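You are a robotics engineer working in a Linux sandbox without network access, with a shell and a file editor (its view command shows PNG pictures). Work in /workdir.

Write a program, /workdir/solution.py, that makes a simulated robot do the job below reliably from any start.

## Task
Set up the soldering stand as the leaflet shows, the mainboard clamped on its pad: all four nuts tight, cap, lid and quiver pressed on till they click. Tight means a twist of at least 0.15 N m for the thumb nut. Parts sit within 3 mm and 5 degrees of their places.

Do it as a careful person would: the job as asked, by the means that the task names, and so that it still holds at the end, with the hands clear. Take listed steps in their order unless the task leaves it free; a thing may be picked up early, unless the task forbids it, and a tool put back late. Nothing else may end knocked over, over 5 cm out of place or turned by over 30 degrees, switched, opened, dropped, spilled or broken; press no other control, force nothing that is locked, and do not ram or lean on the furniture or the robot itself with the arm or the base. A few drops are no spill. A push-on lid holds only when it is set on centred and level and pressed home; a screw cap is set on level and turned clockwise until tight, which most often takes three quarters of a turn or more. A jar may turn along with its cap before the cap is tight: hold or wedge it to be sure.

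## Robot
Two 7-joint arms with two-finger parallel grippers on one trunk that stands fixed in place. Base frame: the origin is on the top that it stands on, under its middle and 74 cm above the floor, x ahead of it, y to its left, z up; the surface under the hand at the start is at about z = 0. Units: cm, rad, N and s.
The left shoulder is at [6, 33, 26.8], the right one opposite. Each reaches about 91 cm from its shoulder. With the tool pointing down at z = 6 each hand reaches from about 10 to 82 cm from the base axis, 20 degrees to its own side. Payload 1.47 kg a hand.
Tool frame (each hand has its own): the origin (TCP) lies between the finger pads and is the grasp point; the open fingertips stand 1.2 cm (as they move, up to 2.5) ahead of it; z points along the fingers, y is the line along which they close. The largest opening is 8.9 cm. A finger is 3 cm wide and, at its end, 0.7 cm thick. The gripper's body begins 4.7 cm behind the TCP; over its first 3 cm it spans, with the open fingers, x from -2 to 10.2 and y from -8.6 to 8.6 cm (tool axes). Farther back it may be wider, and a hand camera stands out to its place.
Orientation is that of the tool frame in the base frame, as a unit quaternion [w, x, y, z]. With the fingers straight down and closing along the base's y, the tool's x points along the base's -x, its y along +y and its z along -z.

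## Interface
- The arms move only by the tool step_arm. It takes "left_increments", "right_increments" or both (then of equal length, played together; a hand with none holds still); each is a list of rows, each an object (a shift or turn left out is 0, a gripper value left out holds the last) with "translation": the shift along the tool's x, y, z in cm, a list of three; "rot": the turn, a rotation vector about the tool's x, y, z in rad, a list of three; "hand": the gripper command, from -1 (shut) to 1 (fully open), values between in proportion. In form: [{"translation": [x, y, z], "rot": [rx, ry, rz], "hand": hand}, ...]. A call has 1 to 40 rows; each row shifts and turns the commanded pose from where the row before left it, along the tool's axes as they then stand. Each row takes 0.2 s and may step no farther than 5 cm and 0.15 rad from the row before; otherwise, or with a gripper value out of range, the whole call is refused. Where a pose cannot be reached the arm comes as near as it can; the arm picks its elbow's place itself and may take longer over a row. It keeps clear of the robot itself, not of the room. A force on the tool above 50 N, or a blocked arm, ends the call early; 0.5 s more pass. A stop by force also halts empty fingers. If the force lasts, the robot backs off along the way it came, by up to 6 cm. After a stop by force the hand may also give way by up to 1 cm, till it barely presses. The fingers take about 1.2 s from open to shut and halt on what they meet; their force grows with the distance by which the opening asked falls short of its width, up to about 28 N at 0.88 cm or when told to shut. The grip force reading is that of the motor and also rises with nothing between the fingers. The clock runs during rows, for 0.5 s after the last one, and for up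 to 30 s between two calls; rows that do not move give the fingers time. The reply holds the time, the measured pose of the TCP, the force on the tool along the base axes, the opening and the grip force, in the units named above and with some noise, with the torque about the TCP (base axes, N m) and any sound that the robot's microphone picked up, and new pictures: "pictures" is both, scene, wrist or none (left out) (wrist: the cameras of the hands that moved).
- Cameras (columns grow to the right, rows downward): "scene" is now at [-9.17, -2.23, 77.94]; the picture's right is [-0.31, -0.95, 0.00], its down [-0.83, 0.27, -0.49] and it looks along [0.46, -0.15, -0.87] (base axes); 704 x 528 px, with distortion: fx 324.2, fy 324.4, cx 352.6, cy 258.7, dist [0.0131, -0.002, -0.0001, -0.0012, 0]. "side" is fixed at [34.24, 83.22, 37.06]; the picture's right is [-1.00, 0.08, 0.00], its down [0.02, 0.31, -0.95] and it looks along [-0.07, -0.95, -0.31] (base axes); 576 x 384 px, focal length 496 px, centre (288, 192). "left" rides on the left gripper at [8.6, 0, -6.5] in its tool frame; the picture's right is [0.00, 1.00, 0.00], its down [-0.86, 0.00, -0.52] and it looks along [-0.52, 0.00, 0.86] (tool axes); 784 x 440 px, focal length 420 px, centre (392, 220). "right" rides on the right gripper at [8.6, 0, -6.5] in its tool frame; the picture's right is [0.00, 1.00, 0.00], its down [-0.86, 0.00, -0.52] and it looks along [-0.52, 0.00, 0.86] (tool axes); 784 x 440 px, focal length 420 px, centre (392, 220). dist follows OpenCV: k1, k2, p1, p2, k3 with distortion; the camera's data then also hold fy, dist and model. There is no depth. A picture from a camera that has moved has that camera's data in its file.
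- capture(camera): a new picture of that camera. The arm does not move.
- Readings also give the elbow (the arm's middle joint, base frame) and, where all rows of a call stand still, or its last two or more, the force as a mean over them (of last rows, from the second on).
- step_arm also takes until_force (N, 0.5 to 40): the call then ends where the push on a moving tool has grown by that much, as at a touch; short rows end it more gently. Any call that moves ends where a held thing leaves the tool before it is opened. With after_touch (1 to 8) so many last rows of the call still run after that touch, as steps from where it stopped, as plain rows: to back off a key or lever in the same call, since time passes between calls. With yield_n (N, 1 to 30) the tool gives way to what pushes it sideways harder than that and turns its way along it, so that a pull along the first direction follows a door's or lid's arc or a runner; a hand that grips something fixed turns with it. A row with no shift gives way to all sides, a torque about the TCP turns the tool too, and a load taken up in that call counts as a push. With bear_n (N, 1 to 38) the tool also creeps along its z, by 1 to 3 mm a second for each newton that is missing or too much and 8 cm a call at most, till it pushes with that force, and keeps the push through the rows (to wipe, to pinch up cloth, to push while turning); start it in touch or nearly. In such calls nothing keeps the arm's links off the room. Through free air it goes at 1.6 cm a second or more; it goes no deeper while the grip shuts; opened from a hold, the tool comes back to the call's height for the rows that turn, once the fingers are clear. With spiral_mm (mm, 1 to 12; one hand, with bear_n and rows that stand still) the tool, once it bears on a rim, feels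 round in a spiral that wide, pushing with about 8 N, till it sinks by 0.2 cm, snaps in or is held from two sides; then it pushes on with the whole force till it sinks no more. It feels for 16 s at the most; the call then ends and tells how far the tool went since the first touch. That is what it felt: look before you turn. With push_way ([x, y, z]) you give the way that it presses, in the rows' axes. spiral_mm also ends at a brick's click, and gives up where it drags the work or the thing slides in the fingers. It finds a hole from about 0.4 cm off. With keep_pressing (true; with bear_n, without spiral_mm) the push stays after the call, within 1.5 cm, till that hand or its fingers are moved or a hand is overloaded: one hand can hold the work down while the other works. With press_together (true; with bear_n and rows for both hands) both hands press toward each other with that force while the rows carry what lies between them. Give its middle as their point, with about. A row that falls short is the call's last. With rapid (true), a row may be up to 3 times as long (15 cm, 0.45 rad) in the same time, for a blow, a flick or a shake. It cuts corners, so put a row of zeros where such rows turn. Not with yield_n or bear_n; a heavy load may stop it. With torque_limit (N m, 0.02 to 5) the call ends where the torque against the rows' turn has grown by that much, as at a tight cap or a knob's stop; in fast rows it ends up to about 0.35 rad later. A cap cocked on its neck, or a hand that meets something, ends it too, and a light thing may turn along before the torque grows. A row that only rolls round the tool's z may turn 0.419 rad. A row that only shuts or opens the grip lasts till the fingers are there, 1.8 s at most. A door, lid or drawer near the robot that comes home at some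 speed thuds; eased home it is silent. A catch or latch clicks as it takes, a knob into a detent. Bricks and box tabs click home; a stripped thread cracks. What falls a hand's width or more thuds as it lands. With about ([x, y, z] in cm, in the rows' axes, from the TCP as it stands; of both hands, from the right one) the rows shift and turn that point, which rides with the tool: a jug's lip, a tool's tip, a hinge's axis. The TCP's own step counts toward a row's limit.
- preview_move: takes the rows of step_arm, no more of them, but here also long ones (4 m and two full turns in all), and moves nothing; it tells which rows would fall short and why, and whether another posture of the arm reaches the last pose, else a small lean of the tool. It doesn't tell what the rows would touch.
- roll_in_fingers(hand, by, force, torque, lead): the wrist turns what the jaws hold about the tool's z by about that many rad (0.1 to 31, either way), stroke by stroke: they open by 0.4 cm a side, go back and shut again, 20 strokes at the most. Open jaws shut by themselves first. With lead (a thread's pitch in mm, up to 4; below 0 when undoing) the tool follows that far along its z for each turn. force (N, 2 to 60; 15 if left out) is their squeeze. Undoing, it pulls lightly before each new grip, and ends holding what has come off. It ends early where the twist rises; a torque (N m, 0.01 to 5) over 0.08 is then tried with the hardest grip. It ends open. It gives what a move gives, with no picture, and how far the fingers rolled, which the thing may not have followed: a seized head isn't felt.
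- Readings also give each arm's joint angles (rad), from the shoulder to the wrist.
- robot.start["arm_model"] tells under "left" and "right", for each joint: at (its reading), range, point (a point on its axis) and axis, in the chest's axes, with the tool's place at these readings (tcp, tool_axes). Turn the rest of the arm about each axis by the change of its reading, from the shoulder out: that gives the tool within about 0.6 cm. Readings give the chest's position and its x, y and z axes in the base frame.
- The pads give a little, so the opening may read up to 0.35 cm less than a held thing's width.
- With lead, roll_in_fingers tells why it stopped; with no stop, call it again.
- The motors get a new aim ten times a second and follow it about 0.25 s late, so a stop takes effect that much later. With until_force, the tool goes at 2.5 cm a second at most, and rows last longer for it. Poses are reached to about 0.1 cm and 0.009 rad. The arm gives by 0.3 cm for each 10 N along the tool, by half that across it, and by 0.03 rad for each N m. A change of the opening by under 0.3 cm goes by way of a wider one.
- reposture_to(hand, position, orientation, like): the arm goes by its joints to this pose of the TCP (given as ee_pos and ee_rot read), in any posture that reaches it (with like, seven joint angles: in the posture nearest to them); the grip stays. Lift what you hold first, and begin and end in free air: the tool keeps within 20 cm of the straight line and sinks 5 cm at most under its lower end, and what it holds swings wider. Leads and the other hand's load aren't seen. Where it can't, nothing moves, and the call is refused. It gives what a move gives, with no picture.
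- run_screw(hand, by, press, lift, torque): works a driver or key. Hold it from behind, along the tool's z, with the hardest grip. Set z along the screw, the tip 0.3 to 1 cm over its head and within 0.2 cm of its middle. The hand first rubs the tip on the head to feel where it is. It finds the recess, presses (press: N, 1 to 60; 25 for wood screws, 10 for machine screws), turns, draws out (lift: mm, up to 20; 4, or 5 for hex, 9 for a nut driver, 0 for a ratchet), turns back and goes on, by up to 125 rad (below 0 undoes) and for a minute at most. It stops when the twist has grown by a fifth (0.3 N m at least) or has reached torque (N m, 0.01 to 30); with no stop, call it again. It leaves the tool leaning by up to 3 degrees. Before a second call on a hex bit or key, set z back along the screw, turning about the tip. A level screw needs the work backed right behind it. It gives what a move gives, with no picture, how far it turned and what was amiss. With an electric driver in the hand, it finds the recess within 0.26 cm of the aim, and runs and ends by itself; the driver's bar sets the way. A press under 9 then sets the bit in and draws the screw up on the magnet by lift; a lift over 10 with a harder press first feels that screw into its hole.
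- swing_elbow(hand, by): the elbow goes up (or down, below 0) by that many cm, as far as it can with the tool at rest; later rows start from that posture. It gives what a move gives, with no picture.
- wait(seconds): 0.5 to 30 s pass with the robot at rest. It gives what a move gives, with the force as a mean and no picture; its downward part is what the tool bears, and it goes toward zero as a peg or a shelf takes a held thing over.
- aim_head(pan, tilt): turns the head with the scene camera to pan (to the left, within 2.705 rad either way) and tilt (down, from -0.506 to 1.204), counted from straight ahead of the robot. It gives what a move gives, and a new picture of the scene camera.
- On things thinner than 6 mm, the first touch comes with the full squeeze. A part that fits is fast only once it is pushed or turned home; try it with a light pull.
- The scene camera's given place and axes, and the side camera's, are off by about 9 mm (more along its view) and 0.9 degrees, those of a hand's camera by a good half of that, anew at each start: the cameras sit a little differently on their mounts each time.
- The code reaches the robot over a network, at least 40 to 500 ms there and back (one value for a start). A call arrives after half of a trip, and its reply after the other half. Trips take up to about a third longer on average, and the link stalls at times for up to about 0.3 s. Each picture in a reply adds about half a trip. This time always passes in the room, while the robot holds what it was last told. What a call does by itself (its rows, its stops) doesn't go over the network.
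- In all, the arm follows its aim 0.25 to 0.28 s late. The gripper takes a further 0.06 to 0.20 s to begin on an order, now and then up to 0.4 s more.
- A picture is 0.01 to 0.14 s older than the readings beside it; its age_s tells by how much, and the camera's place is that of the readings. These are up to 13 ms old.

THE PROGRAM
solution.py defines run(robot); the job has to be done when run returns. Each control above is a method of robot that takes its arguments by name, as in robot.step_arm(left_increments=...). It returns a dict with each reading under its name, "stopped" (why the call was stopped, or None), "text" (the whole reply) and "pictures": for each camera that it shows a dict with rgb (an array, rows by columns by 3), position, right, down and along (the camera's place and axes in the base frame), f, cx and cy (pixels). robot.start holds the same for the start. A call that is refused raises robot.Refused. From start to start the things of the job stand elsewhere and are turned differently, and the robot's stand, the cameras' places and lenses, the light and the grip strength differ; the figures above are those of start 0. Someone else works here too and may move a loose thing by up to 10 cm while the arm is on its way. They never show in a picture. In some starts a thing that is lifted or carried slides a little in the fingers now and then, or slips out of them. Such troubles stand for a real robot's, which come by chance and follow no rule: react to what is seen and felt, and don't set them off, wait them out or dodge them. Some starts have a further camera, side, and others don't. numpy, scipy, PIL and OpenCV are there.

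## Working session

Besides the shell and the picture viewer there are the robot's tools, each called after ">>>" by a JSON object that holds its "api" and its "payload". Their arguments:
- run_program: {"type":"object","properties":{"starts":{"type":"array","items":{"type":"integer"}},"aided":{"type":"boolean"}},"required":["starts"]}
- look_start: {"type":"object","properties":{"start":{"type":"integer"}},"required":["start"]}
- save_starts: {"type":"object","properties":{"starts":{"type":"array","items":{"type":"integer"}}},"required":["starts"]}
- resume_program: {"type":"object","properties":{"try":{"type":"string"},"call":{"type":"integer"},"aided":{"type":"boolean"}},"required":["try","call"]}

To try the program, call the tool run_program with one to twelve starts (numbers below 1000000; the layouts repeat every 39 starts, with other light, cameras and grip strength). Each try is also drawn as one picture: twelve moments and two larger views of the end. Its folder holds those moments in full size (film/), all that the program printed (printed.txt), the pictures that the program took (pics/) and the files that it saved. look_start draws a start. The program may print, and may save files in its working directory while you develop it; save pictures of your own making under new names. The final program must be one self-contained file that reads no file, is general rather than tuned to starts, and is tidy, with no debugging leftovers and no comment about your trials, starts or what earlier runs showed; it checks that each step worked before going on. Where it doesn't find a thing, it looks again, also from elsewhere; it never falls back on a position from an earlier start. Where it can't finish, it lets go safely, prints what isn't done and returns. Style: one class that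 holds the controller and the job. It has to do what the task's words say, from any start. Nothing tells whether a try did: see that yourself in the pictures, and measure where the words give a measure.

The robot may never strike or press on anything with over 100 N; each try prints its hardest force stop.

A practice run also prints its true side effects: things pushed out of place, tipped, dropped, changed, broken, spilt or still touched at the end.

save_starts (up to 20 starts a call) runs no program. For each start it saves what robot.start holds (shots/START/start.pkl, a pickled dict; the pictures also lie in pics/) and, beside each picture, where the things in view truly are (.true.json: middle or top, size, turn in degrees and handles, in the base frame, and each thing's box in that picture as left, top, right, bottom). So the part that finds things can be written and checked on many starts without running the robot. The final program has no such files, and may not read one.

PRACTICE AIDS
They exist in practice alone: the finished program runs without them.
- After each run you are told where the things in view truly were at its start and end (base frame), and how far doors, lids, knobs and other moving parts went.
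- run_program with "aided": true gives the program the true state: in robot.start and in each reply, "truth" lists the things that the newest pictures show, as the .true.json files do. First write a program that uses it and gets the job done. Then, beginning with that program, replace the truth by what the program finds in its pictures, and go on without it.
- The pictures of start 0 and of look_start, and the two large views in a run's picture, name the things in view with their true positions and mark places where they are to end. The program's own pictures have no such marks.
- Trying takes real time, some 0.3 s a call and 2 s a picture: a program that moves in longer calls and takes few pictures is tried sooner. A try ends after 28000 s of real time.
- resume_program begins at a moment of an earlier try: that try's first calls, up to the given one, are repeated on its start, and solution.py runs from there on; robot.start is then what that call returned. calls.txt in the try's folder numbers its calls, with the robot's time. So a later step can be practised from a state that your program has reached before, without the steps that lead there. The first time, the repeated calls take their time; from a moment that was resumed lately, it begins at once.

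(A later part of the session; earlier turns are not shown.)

```bash
cd /workdir; ls; ls src; cat build.sh; cat mk.sh; wc -l src/*
```

```text
build.sh
ex1.py
ex2.py
ex3.py
ex4.py
ex5.py
ex6.py
ex7.py
ex8.py
ex9.py
lib0.py
mk.sh
pics
runs
shots
solution.py
src
start0
tools
view
00_head.py
10_parts.py
20_motion.py
30_vision.py
40_survey.py
50_plan.py
60_handle.py
90_dev.py
#!/bin/bash
# build.sh [tail file] : solution.py from src/
cd /workdir; cat src/[0-8]*.py ${1:-src/90_dev.py} > solution.py
#!/bin/bash
# mk.sh tail [state.pkl] [python line] : dev build, maybe with an embedded state
cd /workdir; cat src/90_dev.py $1 > /tmp/tail.py
if [ -n "$2" ]; then python3 -c "
import sys,zlib,base64,pickle
b=open('$2','rb').read();print('STATE=',base64.b64encode(zlib.compress(b)),file=open('/tmp/tail.py','a'));print('resume at call',pickle.loads(b)['call'])"; fi
echo "$3" >> /tmp/tail.py; ./build.sh /tmp/tail.py; python3 -c "import solution"
   128 src/00_head.py
   315 src/10_parts.py
   479 src/20_motion.py
   373 src/30_vision.py
   239 src/40_survey.py
   163 src/50_plan.py
   472 src/60_handle.py
    55 src/90_dev.py
  2224 total
```

```bash
cd /workdir; cat src/60_handle.py | head -250
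```

```text
    # ------------------------------------------------------- taking and putting

    def follow(self, thing, view):
        """Refit a resting thing's place and turn on one picture; tells whether it shows there."""
        kind = thing.kind
        weights = np.array([0, 0, 1e3 if kind is BASE else 1e5, 1e7, 1e7, 0])
        nudges = (0.45 if kind is BASE else 0.3) * np.array([(1, 0, 0, 0), (-1, 0, 0, 0), (0, 1, 0, 0), (0, -1, 0, 0)])
        pose, met = self.refit(kind, view, self.others(thing), (thing.pose, np.eye(4), weights), nudges)
        self.note("follow", kind.name, (pose - thing.pose)[:3, 3].round(2), round(yaw_of(pose @ inverse(thing.pose)), 3), round(met, 2))
        still = np.abs(pose - thing.pose)[:3, 3].max() < 0.12 and abs(yaw_of(pose @ inverse(thing.pose))) < 0.01
        if met < (0.42 if kind is not BASE else 0.3 if still else 0.45):
            return False
        self.relocate(thing, pose)
        return True

    def follow_hold(self, thing, plan, view, fresh=False):
        """Refit how a part sits between the fingers.

        Freshly gripped it is still at the height where it lay; later on it may have slid, mostly along the fingers.
        """
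        kind, expected = thing.kind, view.tool @ inverse(plan.hold)

        def search(weights, nudges, enough):
            return self.refit(kind, view, NOTHING, (expected, view.tool, np.array(weights)), nudges, enough)

        if fresh:
            nudges = [(0, y, 0, turn) for y in (0, 0.2, -0.2) for turn in (0, 0.06, -0.06) if kind.fold]
            pose, met = search([1e2, 2e3, 1e5, 1e5, 2e4, 1e3], nudges + [(0.3, 0, 0, 0), (-0.3, 0, 0, 0)], 0.68)
            plan.met = met
        else:
            pose, met = search([1e4, 2e3, 1e2, 1e5, 1e4, 1e3], [(0, 0, z, 0) for z in (0.3, 0.6, 0.9)], plan.met - 0.08)
            if met < plan.met - 0.12:
                wide = search([30, 2e3, 30, 1e5, 3e2, 1e3], list(product((0, 0.4, -0.4), [0], (0, 0.4, 0.8), [0])), plan.met)
                pose, met = wide if wide[1] > met + 0.1 else (pose, met)
        self.note("hold", kind.name, carry(inverse(view.tool) @ pose, kind.middle).round(2), 'change', (carry(inverse(view.tool) @ pose, kind.middle) - carry(inverse(plan.hold), kind.middle)).round(2), turn_of(inverse(view.tool) @ pose @ inverse(expected) @ view.tool).round(3), round(met, 2))
        if met > 0.35:
            plan.hold = inverse(pose) @ view.tool
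        thing.pose = view.tool @ inverse(plan.hold)
        self.load[plan.arm] = carry(inverse(plan.hold), kind.hull[::3])
        return met > 0.35

    def lower(self, arm, pose, force=3.0, stride=0.12, **options):
        """Go gently to a pose, or till something is touched; gives what is left of the way."""
        self.move(arm, pose, stride, until_force=force, **options)
        return pose[:3, 3] - self.pose(arm)[:3, 3]

    def push(self, arm, shift, force, stride=0.12):
        """Go gently by a shift from where the tool is, or till the hand meets a force."""
        self.aim = {}
        self.lower(arm, shifted(self.pose(arm), shift), force, stride)

    def unload(self, arm):
        self.load[arm], self.held = np.zeros((0, 3)), None

    @staticmethod
    def way_off(pose):
        """The steepest way up along the faces of the fingers."""
        return unit(UP - pose[:3, 1] * pose[2, 1])

    def let_go(self, arm, width, way=None):
        self.grip(arm, width)
        self.unload(arm)
        way = self.way_off(self.pose(arm)) if way is None else way
        self.move(arm, shifted(self.pose(arm), way * HOVER), 1.0, pictures="wrist")

    def hover_over(self, thing, plan):
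        """Bring the hand over a part, ready to take it as planned; tells whether it got there."""
        pick = plan.start @ plan.hold
        plan.way = self.way_off(pick)
        self.grip(plan.arm, plan.opening)
        return self.travel(plan.arm, shifted(pick, plan.way * HOVER), pick, pictures="wrist")

    def seize(self, thing, plan):
        """Grip a part from above it; tells whether it is between the fingers."""
        arm, thing.pose, pick = plan.arm, plan.start, plan.start @ plan.hold
        if not self.follow(thing, self.look(arm)):
            return False
        if not self.close_on(thing, plan):
            self.shunned.append((arm, pick))
            self.let_go(arm, plan.opening)
            return False
        view = self.look(arm)
        hand = inverse(view.tool) @ thing.pose
        gripped = UP * carry(plan.hold, UP * fingertip(plan.width))[2]
        plan.hold = inverse(shifted(hand, (0, carry(inverse(plan.hold) - hand, gripped)[1], 0)))
        self.follow_hold(thing, plan, view, fresh=True)
        self.held, self.grasp, plan.pick = thing, plan, self.pose(arm)
        return True

    def lift(self, plan):
        """Lift a gripped part, or let it be if it resists; tells whether it came."""
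        arm = plan.arm
        self.lower(arm, shifted(plan.pick, plan.way * HOVER), 9.0, 0.45)
        if self.now["stopped"] and self.held and (self.pose(arm) - plan.pick)[2, 3] < HOVER - 1:
            self.lower(arm, plan.pick)
            self.let_go(arm, plan.opening)
        return bool(self.held)

    def close_on(self, thing, plan):
        """Lower the open fingers round a part and shut them; tells whether it is between them."""
        arm, way, pick = plan.arm, plan.way, thing.pose @ plan.hold
        self.lower(arm, shifted(pick, way * 1.4), 4.0, 0.5)
        if self.now["stopped"]:
            return False
        short = -self.lower(arm, pick) @ way
        if short > 0.06 and not self.now["stopped"]:
            self.push(arm, -way * short, 3.0)
        if (self.pose(arm) - pick)[:3, 3] @ way > 0.35:
            return False
        self.grip(arm, 0.0, pictures="wrist")
        # Fingers that bear on something as they shut have ridden up on the part.
        give = 0.15 if self.now[arm + "_wrist_force"][2] > 3.0 else 0.5
        return plan.width - give < self.width(arm) < plan.width + 0.4

    def set_down(self, thing, plan, put):
        """Carry a held part to a pose of the tool at which it stands on the bench, and leave it there."""
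        arm = plan.arm
        if self.travel(arm, shifted(put, UP * 1.5), put) and self.held:
            self.lower(arm, shifted(put, UP * -0.4), 2.0)
            self.leave(thing, plan)

    def leave(self, thing, plan):
        if self.held:
            thing.pose = self.pose(plan.arm) @ inverse(plan.hold)
        self.let_go(plan.arm, plan.width + 0.8)

    def free_hand(self, thing, plan):
        """Put down a part that is still held: where it came from, on the bare mat, or else right below."""
        if not self.held:
            return
        arm, lowest = plan.arm, carry(plan.pick @ inverse(plan.hold), thing.kind.hull)[:, 2].min()
        lowered = shifted(plan.pick, -np.r_[plan.pick[:2, 3], lowest])
        spots = [shifted(turn @ lowered, spot) for spot in self.free_spots(thing, [arm]) for turn in spins(4)]
        for put in spots + [plan.pick] if self.popped else [plan.pick] + spots:
            if self.held:
                self.set_down(thing, plan, put)
        if self.held:
            self.push(arm, -UP * self.pose(arm)[2, 3], 3.0, 0.4)
            self.leave(thing, plan)

    # ------------------------------------------------------ seating and fastening

    def line_up(self, thing, plan):
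        """Bring a held part over its seat and sight both; tells whether it is ready to go in."""
        arm, seat = plan.arm, plan.seat
        for _ in range(3):
            put = plan.end @ plan.hold
            there = self.travel(arm, shifted(put, self.lead_in(seat)), put, pictures="wrist")
            view = there and self.look(arm)
            if not self.held:
                return False
            if there:
                end = inverse(self.base.pose) @ plan.end
                if not self.follow_hold(thing, plan, view):
                    return False
                if not self.follow(self.base, view) and not self.base_checked:
                    self.base.seen = False
                    return False
                plan.end = self.base.pose @ end
                if np.isfinite(self.put_costs(thing, seat, (plan.end @ plan.hold)[None], plan.width, -0.15)[0]):
                    return True
            plan.end = self.best_end(thing, seat, arm, plan.width, plan.hold, -0.15)[1]
            if plan.end is None:
                return False
        return False

    def insert(self, plan):
        """Feel a part that is lined up into its seat, as far as it goes freely; tells whether it went in."""
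        arm, seat, put, way = plan.arm, plan.seat, plan.end @ plan.hold, plan.end[:3, 2]
        slack = seat.drop + {None: 0.13, "click": 0.35, "screw": seat.entry + 0.2}[seat.fix]

        def short():
            self.note("   short", (self.pose(arm) - put)[:3, 3].round(2), self.now[arm + "_wrist_force"], str(self.now["stopped"])[26:70], self.now.get("heard") or "")
            return (self.pose(arm) - put)[:3, 3] @ way

        self.lower(arm, shifted(put, way * (seat.entry + 0.5)), 4.0, 0.3)
        if not self.now["stopped"]:
            self.lower(arm, shifted(put, way * -0.3), stride=0.12 if seat.entry < 3 else 0.2)
        left = short()
        for feel in (False, True, False):
            if not self.held or left > seat.entry + 0.4:
                return False
            if feel and (left > slack or seat.fix == "screw"):
                self.play(arm, [{}] * 3, bear_n=8.0, spiral_mm=3.5, push_way=(-way @ self.pose(arm)[:3, :3]).tolist())
                left = short()
            elif left > slack:
                self.push(arm, -way * (left + 0.5), 7.0)
                left = short()
        return bool(self.held) and (seat.entry - 0.45 if seat.fix == "screw" else -0.6) < left <= slack

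    def ease_grip(self, arm):
        """Let the grip go slack by degrees, which the fingers do only in rows that move."""
        self.play(arm, [{"hand": 2 * width / OPEN - 1, "translation": [0.0, 0.0, 0.011 * (-1) ** k]}
                        for k, width in enumerate(np.linspace(0.6, LIGHT_HOLD, 10).tolist())] + [{}] * 3, pictures="wrist")

    def sheathe(self, plan):
        """Slide the iron into its quiver, held so lightly that it gives way before the quiver does."""
        arm, entry, way = plan.arm, plan.seat.entry, plan.end[:3, 2]

        def go(height):
            put = shifted(plan.end @ plan.hold, way * height)
            left = -self.lower(arm, put, 3.0, 0.2) @ way
            if self.held and self.now[arm + "_gripper_force"] < 1.0:
                self.note_fall()
            self.note("   sheathe", height, ((self.pose(arm) - put)[:3, 3] @ self.seat_pose(plan.seat)[:3, :3]).round(2), self.now[arm + "_gripper_force"], str(self.now["stopped"])[:20], self.now.get("heard") or "")
            return bool(self.held) and not self.popped and left < 0.45

        if not go(entry + 0.5):
            return False
        self.ease_grip(arm)
        if all(go(height) for height in (entry - 1.0, 3.0, 1.7, 0.3)):
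            return True
        if self.held:
            go(entry + 1.0)
        if self.held:
            self.grip(arm, 0.0)
        return False

    def press_home(self, thing, plan):
        """Press a held part that is in its seat till it clicks, or else holds against a light pull."""
        arm, way = plan.arm, plan.end[:3, 2]
        for _ in range(2):
            for force in (12.0, 17.0, 22.0):
                if self.held and not thing.fast:
                    self.push(arm, -way * (0.5 + force / 25), force, 0.08)
                    self.note("   pressed", force, (self.pose(plan.arm) - plan.end @ plan.hold)[:3, 3].round(2), self.now[plan.arm + "_wrist_force"], str(self.now["stopped"])[26:70], self.now.get("heard"))
            if thing.fast or not self.held:
                break
            self.move(arm, shifted(plan.end @ plan.hold, way * 0.45), 0.05)
            popped = "pop" in (self.now.get("heard") or "")
            thing.fast = not popped and self.play(arm, [{}] * 4)[arm + "_wrist_force"] @ way < -2.0
            self.note("   pulled", self.now[plan.arm + "_wrist_force"], popped)
            self.move(arm, plan.end @ plan.hold, 0.1)
        return thing.fast

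    def roll(self, thing, plan, by, **options):
        """Turn a nut in the fingers; gives how far, and why that stopped.

        Rolling swings the elbow round, for which there is no room near the shoulder:
        there the arm makes one short stroke and goes back to the posture it began in.
        """
        arm, way = plan.arm, float(np.sign(by))
        start = self.tool_at(arm, plan.posture)
        near = self.span(arm, start) < ROLL_SPAN
        self.order("roll_in_fingers", hand=arm, by=way * SHORT_STROKE if near else by, lead=way * NUT_PITCH, **options)
        stroke, stopped = abs(self.now.get("fingers rolled", 0.0)), self.now["stopped"] or ""
        thing.rolled += way * stroke
        self.note("   rolled", stroke, (self.pose(arm) - plan.end @ plan.hold)[:3, 3].round(2), stopped[:20], self.now.get("heard") or "", self.joints(arm).round(2), self.now.get("strokes"))
        if near and self.held:
```

```bash
cd /workdir; sed -n 251,480p src/60_handle.py; cat src/90_dev.py ex8.py
```

```text
            sunk = (thing.rolled - plan.rolled) * NUT_PITCH / (20 * np.pi)
            joints = self.solve(arm, shifted(start, -UP * sunk), plan.posture)
            self.swing(arm, plan.posture if joints is None else joints)
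            self.note("     back", (self.pose(arm) - plan.end @ plan.hold)[:3, 3].round(2), self.now["stopped"], self.now[arm + "_wrist_force"])
        return stroke, stopped

    def screw_down(self, thing, plan):
        """Run a held nut down its stud and tighten it; one that jams early is run off again."""
        plan.posture, plan.rolled, stops = self.joints(plan.arm), thing.rolled, 0
        while stops < 2 and thing.rolled - plan.rolled < 2 * NUT_RUN:
            stroke, stopped = self.roll(thing, plan, 31.0, force=15.0, torque=NUT_TORQUE)
            tight = "twist" in stopped
            if not tight and (stopped or stroke < 0.5):
                return False
            stops = stops + 1 if tight and (stroke < 0.6 or thing.rolled > 0.85 * NUT_RUN) else int(tight)
        jammed = stops > 0 and thing.rolled < 0.6 * NUT_RUN
        while jammed and thing.rolled > 0 and self.roll(thing, plan, -12.0, force=25.0)[0] > 0.5:
            thing.rolled = max(0.0, thing.rolled)
        return stops > 0 and not jammed

    def sits(self, thing, seat, view):
        """Whether a part shows at its seat: in one picture or, failing that, in two more."""
        expected = thing.pose
        # From above, a long thing shows too little of its tilt.
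        for _ in range(0 if thing.kind in (BAR, IRON) else 2):
            off = inverse(expected) @ thing.pose if self.follow(thing, view) else None
            if off is not None and np.linalg.norm(off[:3, 3]) < 0.2 + thing.kind.play and np.linalg.norm(turn_of(off)) < 0.06:
                return True
            thing.pose = expected
            end = inverse(self.base.pose) @ expected
            if not self.follow(self.base, view):
                break
            thing.pose = expected = self.base.pose @ end
        return self.examine(thing, self.views_on(self.middle(thing), thing))

    def examine(self, thing, views):
        """Whether some views show a part within the job's tolerance of where it is believed to be."""
        kind, end = thing.kind, IRON_REST if thing.kind is IRON else inverse(self.base.pose) @ thing.pose
        level = self.base.pose, np.eye(4), np.array([0, 0, 0, 1e6, 1e6, 0])
        pose, met = self.fit(BASE, self.base.pose, views, self.others(self.base), (0.5, 0.3, 0.15, 0.1), level)
        self.base.seen = met > 0.5
        if self.base.seen:
            self.relocate(self.base, pose)
        expected = self.base.pose @ end
        loose = expected, np.eye(4), np.array([10, 10, 10, 2e3, 2e3, 10])
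        reaches = (0.4 + kind.play, 0.25 + kind.play / 2, 0.15, 0.1, 0.07)
        thing.pose, met = self.fit(kind, expected, views, self.others(thing), reaches, loose)
        off = np.linalg.norm(carry(thing.pose, kind.middle) - carry(expected, kind.middle))
        turned = np.linalg.norm(turn_of(inverse(expected) @ thing.pose))
        self.note("examine", kind.name, (carry(thing.pose, kind.middle) - carry(expected, kind.middle)).round(2), round(np.degrees(turned), 1), round(met, 2))
        return met > 0.42 and off < 0.3 + kind.play and turned < 0.1 + kind.play / 10

    def bring_in(self, thing, plan):
        """Carry a held part to its seat and put it in; tells whether it went in."""
        for _ in range(3):
            if not self.line_up(thing, plan):
                return False
            if self.sheathe(plan) if thing.kind is IRON else self.insert(plan):
                return True
            if not self.held or self.popped:
                return False
            self.lower(plan.arm, shifted(plan.end @ plan.hold, self.lead_in(plan.seat)), 9.0, 0.4)
            self.shunned.append((plan.arm, plan.end @ plan.hold))
            other = self.best_end(thing, plan.seat, plan.arm, plan.width, plan.hold, -0.15)[1]
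            plan.end = plan.end if other is None else other
        return False

    def finish(self, thing, plan):
        """Fasten a held part that is in its seat, and let go; tells whether it sits."""
        arm, seat = plan.arm, plan.seat
        thing.fast = self.press_home(thing, plan) if seat.fix == "click" else self.screw_down(thing, plan) if seat.fix else False
        if thing.kind is IRON:
            self.skyline = 19.5
        self.let_go(arm, plan.width + 0.8, -self.pose(arm)[:3, 2] if thing.kind is IRON else None)
        thing.pose = plan.end
        return self.sits(thing, seat, self.look(arm)) and (thing.fast or not seat.fix)

    def off_seat(self, thing, seat):
        """How far a part's middle is beside and above its seat, and by what angle it is turned from it."""
        offs = inverse(self.seat_pose(seat)) @ thing.pose @ thing.kind.same
        turns = [np.linalg.norm(turn_of(off)) if thing.kind.fold else tilt_of(off) for off in offs]
        shift = carry(offs[np.argmin(turns)], thing.kind.middle) - thing.kind.middle
        return np.linalg.norm(shift[:2]), shift[2], min(turns)

    # ------------------------------------------------------------------ the job

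    def prepare(self):
        """Get to know the room, the cameras and where everything lies; tells whether the base was found."""
        for arm in ARMS:
            self.park(arm)
        self.measure_room()
        for aside in SWEEPS:
            views = self.sweep(aside)
            self.map_mat(views)
            self.things = self.find(BASE, views, NOTHING, 1)
            if self.things:
                self.base = self.things[0]
                self.base.seen = True
                for arm in ARMS:
                    if arm not in self.calibrated:
                        self.calibrate(arm)
            if len(self.calibrated) == 2 or (self.things and self.calibrated and aside == SWEEPS[-1]):
                self.take_stock(views)
                return True
        return False

    def make_room(self, thing, seat):
        """Draw the base a little way by its spindle if a seat lies too near an arm's foot for either hand."""
        here, (_, width, hold) = self.base.pose, self.holds(thing.kind, False)[0]

        def awkward(pose):
            self.relocate(self.base, pose)
            cost = min(self.best_end(thing, seat, arm, width, hold)[0] for arm in self.calibrated)
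            self.relocate(self.base, here)
            return cost

        if np.isfinite(awkward(here)) or self.drawn:
            return False
        ends = np.array([shifted(here, BASE_SHIFT * way) for way in spins(12)[:, :3, 0]])
        around = joined([FEET, self.trays, self.solids_of(other for other in self.things[1:] if not other.seat)])
        outline = np.array([(x, y, 0.3) for x in np.linspace(-14.5, 14.5, 21) for y in np.linspace(-7, 7, 11)])
        costs = np.array([awkward(end) + 3 * max(0.0, 0.5 - distance_to(around, carry(end, outline)).min()) for end in ends])
        self.note("room", costs.round(1))
        plan = self.plan(self.base, None, lambda arm, hold: [(ends, costs)], self.hands_for(self.base))
        if plan is None or not self.hover_over(self.base, plan):
            return False
        if self.close_on(self.base, plan):
            self.lower(plan.arm, plan.end @ plan.hold, 12.0, 0.2)
            self.drawn = True
        self.let_go(plan.arm, plan.opening)
        return True

    def fill(self, seat):
        """Bring a part into a seat, by way of the bare mat if it lies awkwardly; tells whether that worked."""
        self.base_checked, self.popped = False, None
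        # Past the iron the hand's camera sees little of the base, so the base is looked at beforehand.
        self.base.seen &= seat.kind is not IRON
        for _ in range(8):
            if not self.base.seen:
                self.base_checked = self.find_base()
            thing = self.seek(seat) if self.base.seen else None
            if thing is None:
                return False
            if seat.fix == "screw" and self.make_room(thing, seat):
                self.base.seen = False
            elif self.attempt(thing, seat):
                turn = yaw_of(inverse(self.seat_pose(seat)) @ thing.pose)
                thing.pose, thing.seat = self.seat_pose(seat) @ frame(turn=UP * turn), seat
                return True
            if self.popped:
                break
        return False

    def set_out(self, thing, seat, entered):
        """Bring a hand over a part by the best plan that the arm turns out to manage; gives the plan, or None."""
        for _ in range(4):
            plan = self.plan_direct(thing, seat)
            if not entered and (plan is None or (plan.cost > 4.5 and not thing.shifted and seat.kind is not IRON)):
                plan, thing.shifted = self.plan_detour(thing, seat) or plan, True
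            self.note("plan", seat.kind.name, *(() if plan is None else (plan.arm, 'direct' if plan.seat else 'detour', round(plan.cost, 2), inverse(plan.hold)[:3, 3].round(2), 'lean', round(np.degrees(np.pi - tilt_of(plan.hold))), 'slants', [round(np.degrees(np.pi - tilt_of(p @ plan.hold))) for p in (plan.start, plan.end)], 'to', plan.end[:3, 3].round(1), round(np.degrees(tilt_of(plan.end))), 'entered' * bool(entered))))
            if plan is None:
                self.check_neighbours(thing)
            if plan is None or self.hover_over(thing, plan):
                return plan
        return None

    def attempt(self, thing, seat):
        """Take the next step with a part that has just been found; tells whether it now sits in its seat."""
        beside, above, turned = self.off_seat(thing, seat)
        play = thing.kind.play
        if np.hypot(beside, above) < 0.27 + play and turned < 0.08 + play / 10 and (thing.fast or not seat.fix):
            return True
        entered = seat.fix and beside < 0.3 and above < seat.entry + 0.1 and turned < 0.12
        thing.misses += 1
        plan = self.set_out(thing, seat, entered)
        if plan is None or not self.seize(thing, plan):
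            return False
        thing.fast = False
        if entered:
            plan.end = self.seat_pose(seat) @ frame(turn=UP * yaw_of(inverse(self.seat_pose(seat)) @ thing.pose))
            return self.finish(thing, plan)
        if self.lift(plan):
            if plan.seat is None:
                thing.misses -= 1
                self.set_down(thing, plan, plan.end @ plan.hold)
            elif not self.popped and self.bring_in(thing, plan):
                return self.finish(thing, plan)
        # A part that would not come or would not go in may have pushed the base.
        self.base.seen &= plan.seat is None
        self.free_hand(thing, plan)
        return False

    def inspect(self):
        """Look over the stand; a part that does not show in its seat counts as loose again."""
        views = self.views_on(self.middle(self.base), self.base, 27.0)
        for thing in [thing for thing in self.things if thing.seat and thing.kind not in (PAD, SPACER)]:
            pose = inverse(self.base.pose) @ thing.pose
            if not self.examine(thing, views):
                thing.pose = self.base.pose @ pose
                if not self.examine(thing, self.views_on(self.middle(thing), thing)):
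                    thing.seat = None

    def empty_seats(self):
        return [seat for seat in SEATS if not any(thing.seat is seat for thing in self.things)]

    def assemble(self):
        """Fill the empty seats in the leaflet's order, going back to any part that pops off; tells whether all are full."""
        for _ in range(len(SEATS) + 8):
            empty = self.empty_seats()
            if not empty or not (self.fill(empty[0]) or self.popped):
                break
        return not self.empty_seats()

    def work(self):
        """Do the whole job and tell what is left undone."""
        if self.prepare() and self.assemble():
            self.inspect()
            self.assemble()
        for arm in ARMS:
            self.park(arm)
        undone = [seat.kind.name for seat in self.empty_seats()]
        print("Not done: " + ", ".join(undone) if undone else "The stand is set up.")

    def note(self, *a):
        print(round(self.now['t'], 1), f'#{_N[0]}', *a, flush=True)


import json as _json, sys as _sys, pickle as _pickle, base64 as _b64, zlib as _zlib
_LOG = []
_N = [0]
_TEXTS = []
_look = SolderingStand.look
def _dev_look(self, arm):
    view = _look(self, arm)
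    _LOG.append(dict(arm=arm, width=self.width(arm), position=list(map(float, self.now['pictures'][arm]['position'])), t=self.now['t'], call=_N[0],
                     tag=getattr(self, 'tag', ''), caller=_sys._getframe(1).f_code.co_name))
    _json.dump(_LOG, open('looks.json', 'w'))
    return view
SolderingStand.look = _dev_look
_order = SolderingStand.order
def _stack():
    import traceback
    return [f.name for f in traceback.extract_stack()][::-1]
def _dev_order(self, control, **k):
    r = _order(self, control, **k)
    refused = str(r['stopped']).startswith('refused')
    _N[0] += not refused
    arm = k.get('hand') or ('left' if 'left_increments' in k else 'right')
    rows = k.get(arm + '_increments', [])
    who = '<'.join(n for n in _stack() if n not in ('play', 'move', '_dev_order', '_stack', '<genexpr>', '<listcomp>', '_dev_look'))[:28]
    opts = {a: b for a, b in k.items() if a not in ('left_increments', 'right_increments', 'position', 'orientation', 'like', 'hand', 'push_way', 'pictures')}
    extra = [l for l in r['text'].split('\n') if not l.startswith(('t:', 'left_', 'right_', 'chest', 'head pan', 'stopped in', 'left joints', 'right joints'))]
    if refused: extra = []
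    if control == 'reposture_to':
        q = self.joints(arm)
        if refused or np.abs(q - k['like']).max() > .1:
            extra.append(f"q{q.round(2).tolist()} LIKE{np.round(k['like'], 2).tolist()} pos{np.round(k['position'], 1).tolist()} other{self.joints(self.other(arm)).round(2).tolist()}")
            self.note('POSTURE', r['stopped'], *extra)
    elif r['stopped'] and 'as much as was asked' not in r['stopped'] and 'sank' not in r['stopped'] and 'twist' not in r['stopped'] or 'reach' in r['text'] or r.get('heard') not in (None, 'snap'):
        self.note('ODD', control, who, r['stopped'], *extra)
    with open('log.txt', 'a') as f:
        f.write(f"#{_N[0]} t{r['t']:.1f} {control} {arm[0]} n{len(rows)} {who} {opts} -> {np.round(self.pose(arm)[:3, 3], 2).tolist()} F{r[arm + '_wrist_force']} w{r[arm + '_width']} g{r[arm + '_gripper_force']} q{self.joints(arm).round(2).tolist()} | {str(r['stopped']).split('; the commanded')[0].replace('stopped in ', '').replace('the force on the tool changed by as much as was asked', 'TOUCH')} | {' / '.join(extra)[:600]}\n")
    if r['t'] > getattr(self, 'cap', 1e9): raise TimeoutError
    return r
SolderingStand.order = _dev_order
_KEEP = ('mat', 'mount', 'tint', 'trays', 'racks', 'offset', 'calibrated', 'skyline', 'shunned', 'level', 'fallen', 'standoffs')
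def _dump(s, name):
    _pickle.dump(dict({k: getattr(s, k) for k in _KEEP}, room=s.room.__dict__, call=_N[0],
                      things=[dict(t.__dict__, kind=t.kind.name, seat=None if t.seat is None else [x is t.seat for x in SEATS].index(True)) for t in s.things]), open(name, 'wb'))
def _restore(s, st):
    for k in _KEEP: setattr(s, k, st.get(k, getattr(s, k)))
    s.room = SimpleNamespace(**st['room']); _N[0] = st['call']
    s.things = [SimpleNamespace(**dict({'misses': 0, 'shifted': False, 'seen': t['seat'] is not None or t['kind'] == 'base', 'fast': False, 'rolled': 0.}, **t) | dict(kind={k.name: k for k in KINDS}[t['kind']], seat=None if t['seat'] is None else SEATS[t['seat']])) for t in st['things']]
    s.base = s.things[0]
np.set_printoptions(suppress=True, linewidth=200)
def _which(robot, starts):
    return min(starts, key=lambda n: np.abs(np.subtract(starts[n], robot.start['left_ee_pos'] + robot.start['right_ee_pos'])).sum())
_fill=SolderingStand.fill;_empty=SolderingStand.empty_seats;_prep=SolderingStand.prepare;_insp=SolderingStand.inspect
def _index(seat): return [x is seat for x in SEATS].index(True)
def _fill2(s,seat):
    k=_index(seat);G=globals()
    if k not in s.dumped: _dump(s,f'state{k}.pkl');s.dumped.add(k)
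    s.tag=f'{k} {seat.kind.name}';s.note('=====',s.tag)
    s.cap=min(s.end,s.now['t']+(800 if seat.fix=='screw' else G.get('SCAP',450)))
    ok=_fill(s,seat)
    if not ok: s.note('FAILED',s.tag,'popped'*bool(s.popped))
    s.cap=s.now['t']+400
    return ok
def _prep2(s):
    G=globals();s.dumped=set();s.cap=s.now['t']+400
    if 'STATE' in G: _restore(s,_pickle.loads(_zlib.decompress(_b64.b64decode(STATE))));ok=True
    else: ok=_prep(s)
    s.end=s.now['t']+G.get('TCAP',2700)
    return ok
def _insp2(s):
    _dump(s,'state20.pkl');s.tag='inspect';s.note('===== inspect');_insp(s)
SolderingStand.fill=_fill2;SolderingStand.prepare=_prep2;SolderingStand.inspect=_insp2
SolderingStand.empty_seats=lambda s:[x for x in _empty(s) if globals().get('FIRST',0)<=_index(x)<=globals().get('LAST',99) and _index(x) not in globals().get('SKIP',())]
def run(robot):
    s=SolderingStand(robot)
    try: s.work();s.note('RESULT undone',[x.kind.name for x in s.empty_seats()])
    except TimeoutError: s.note('RESULT TIME CAP at',getattr(s,'tag',''))
    finally: print(' '*3000)
```

```bash
cd /workdir; ./mk.sh ex8.py "" "TCAP=2900;SCAP=600"; cp -r src /tmp/src_ctx13
```

```text
(no output)
```

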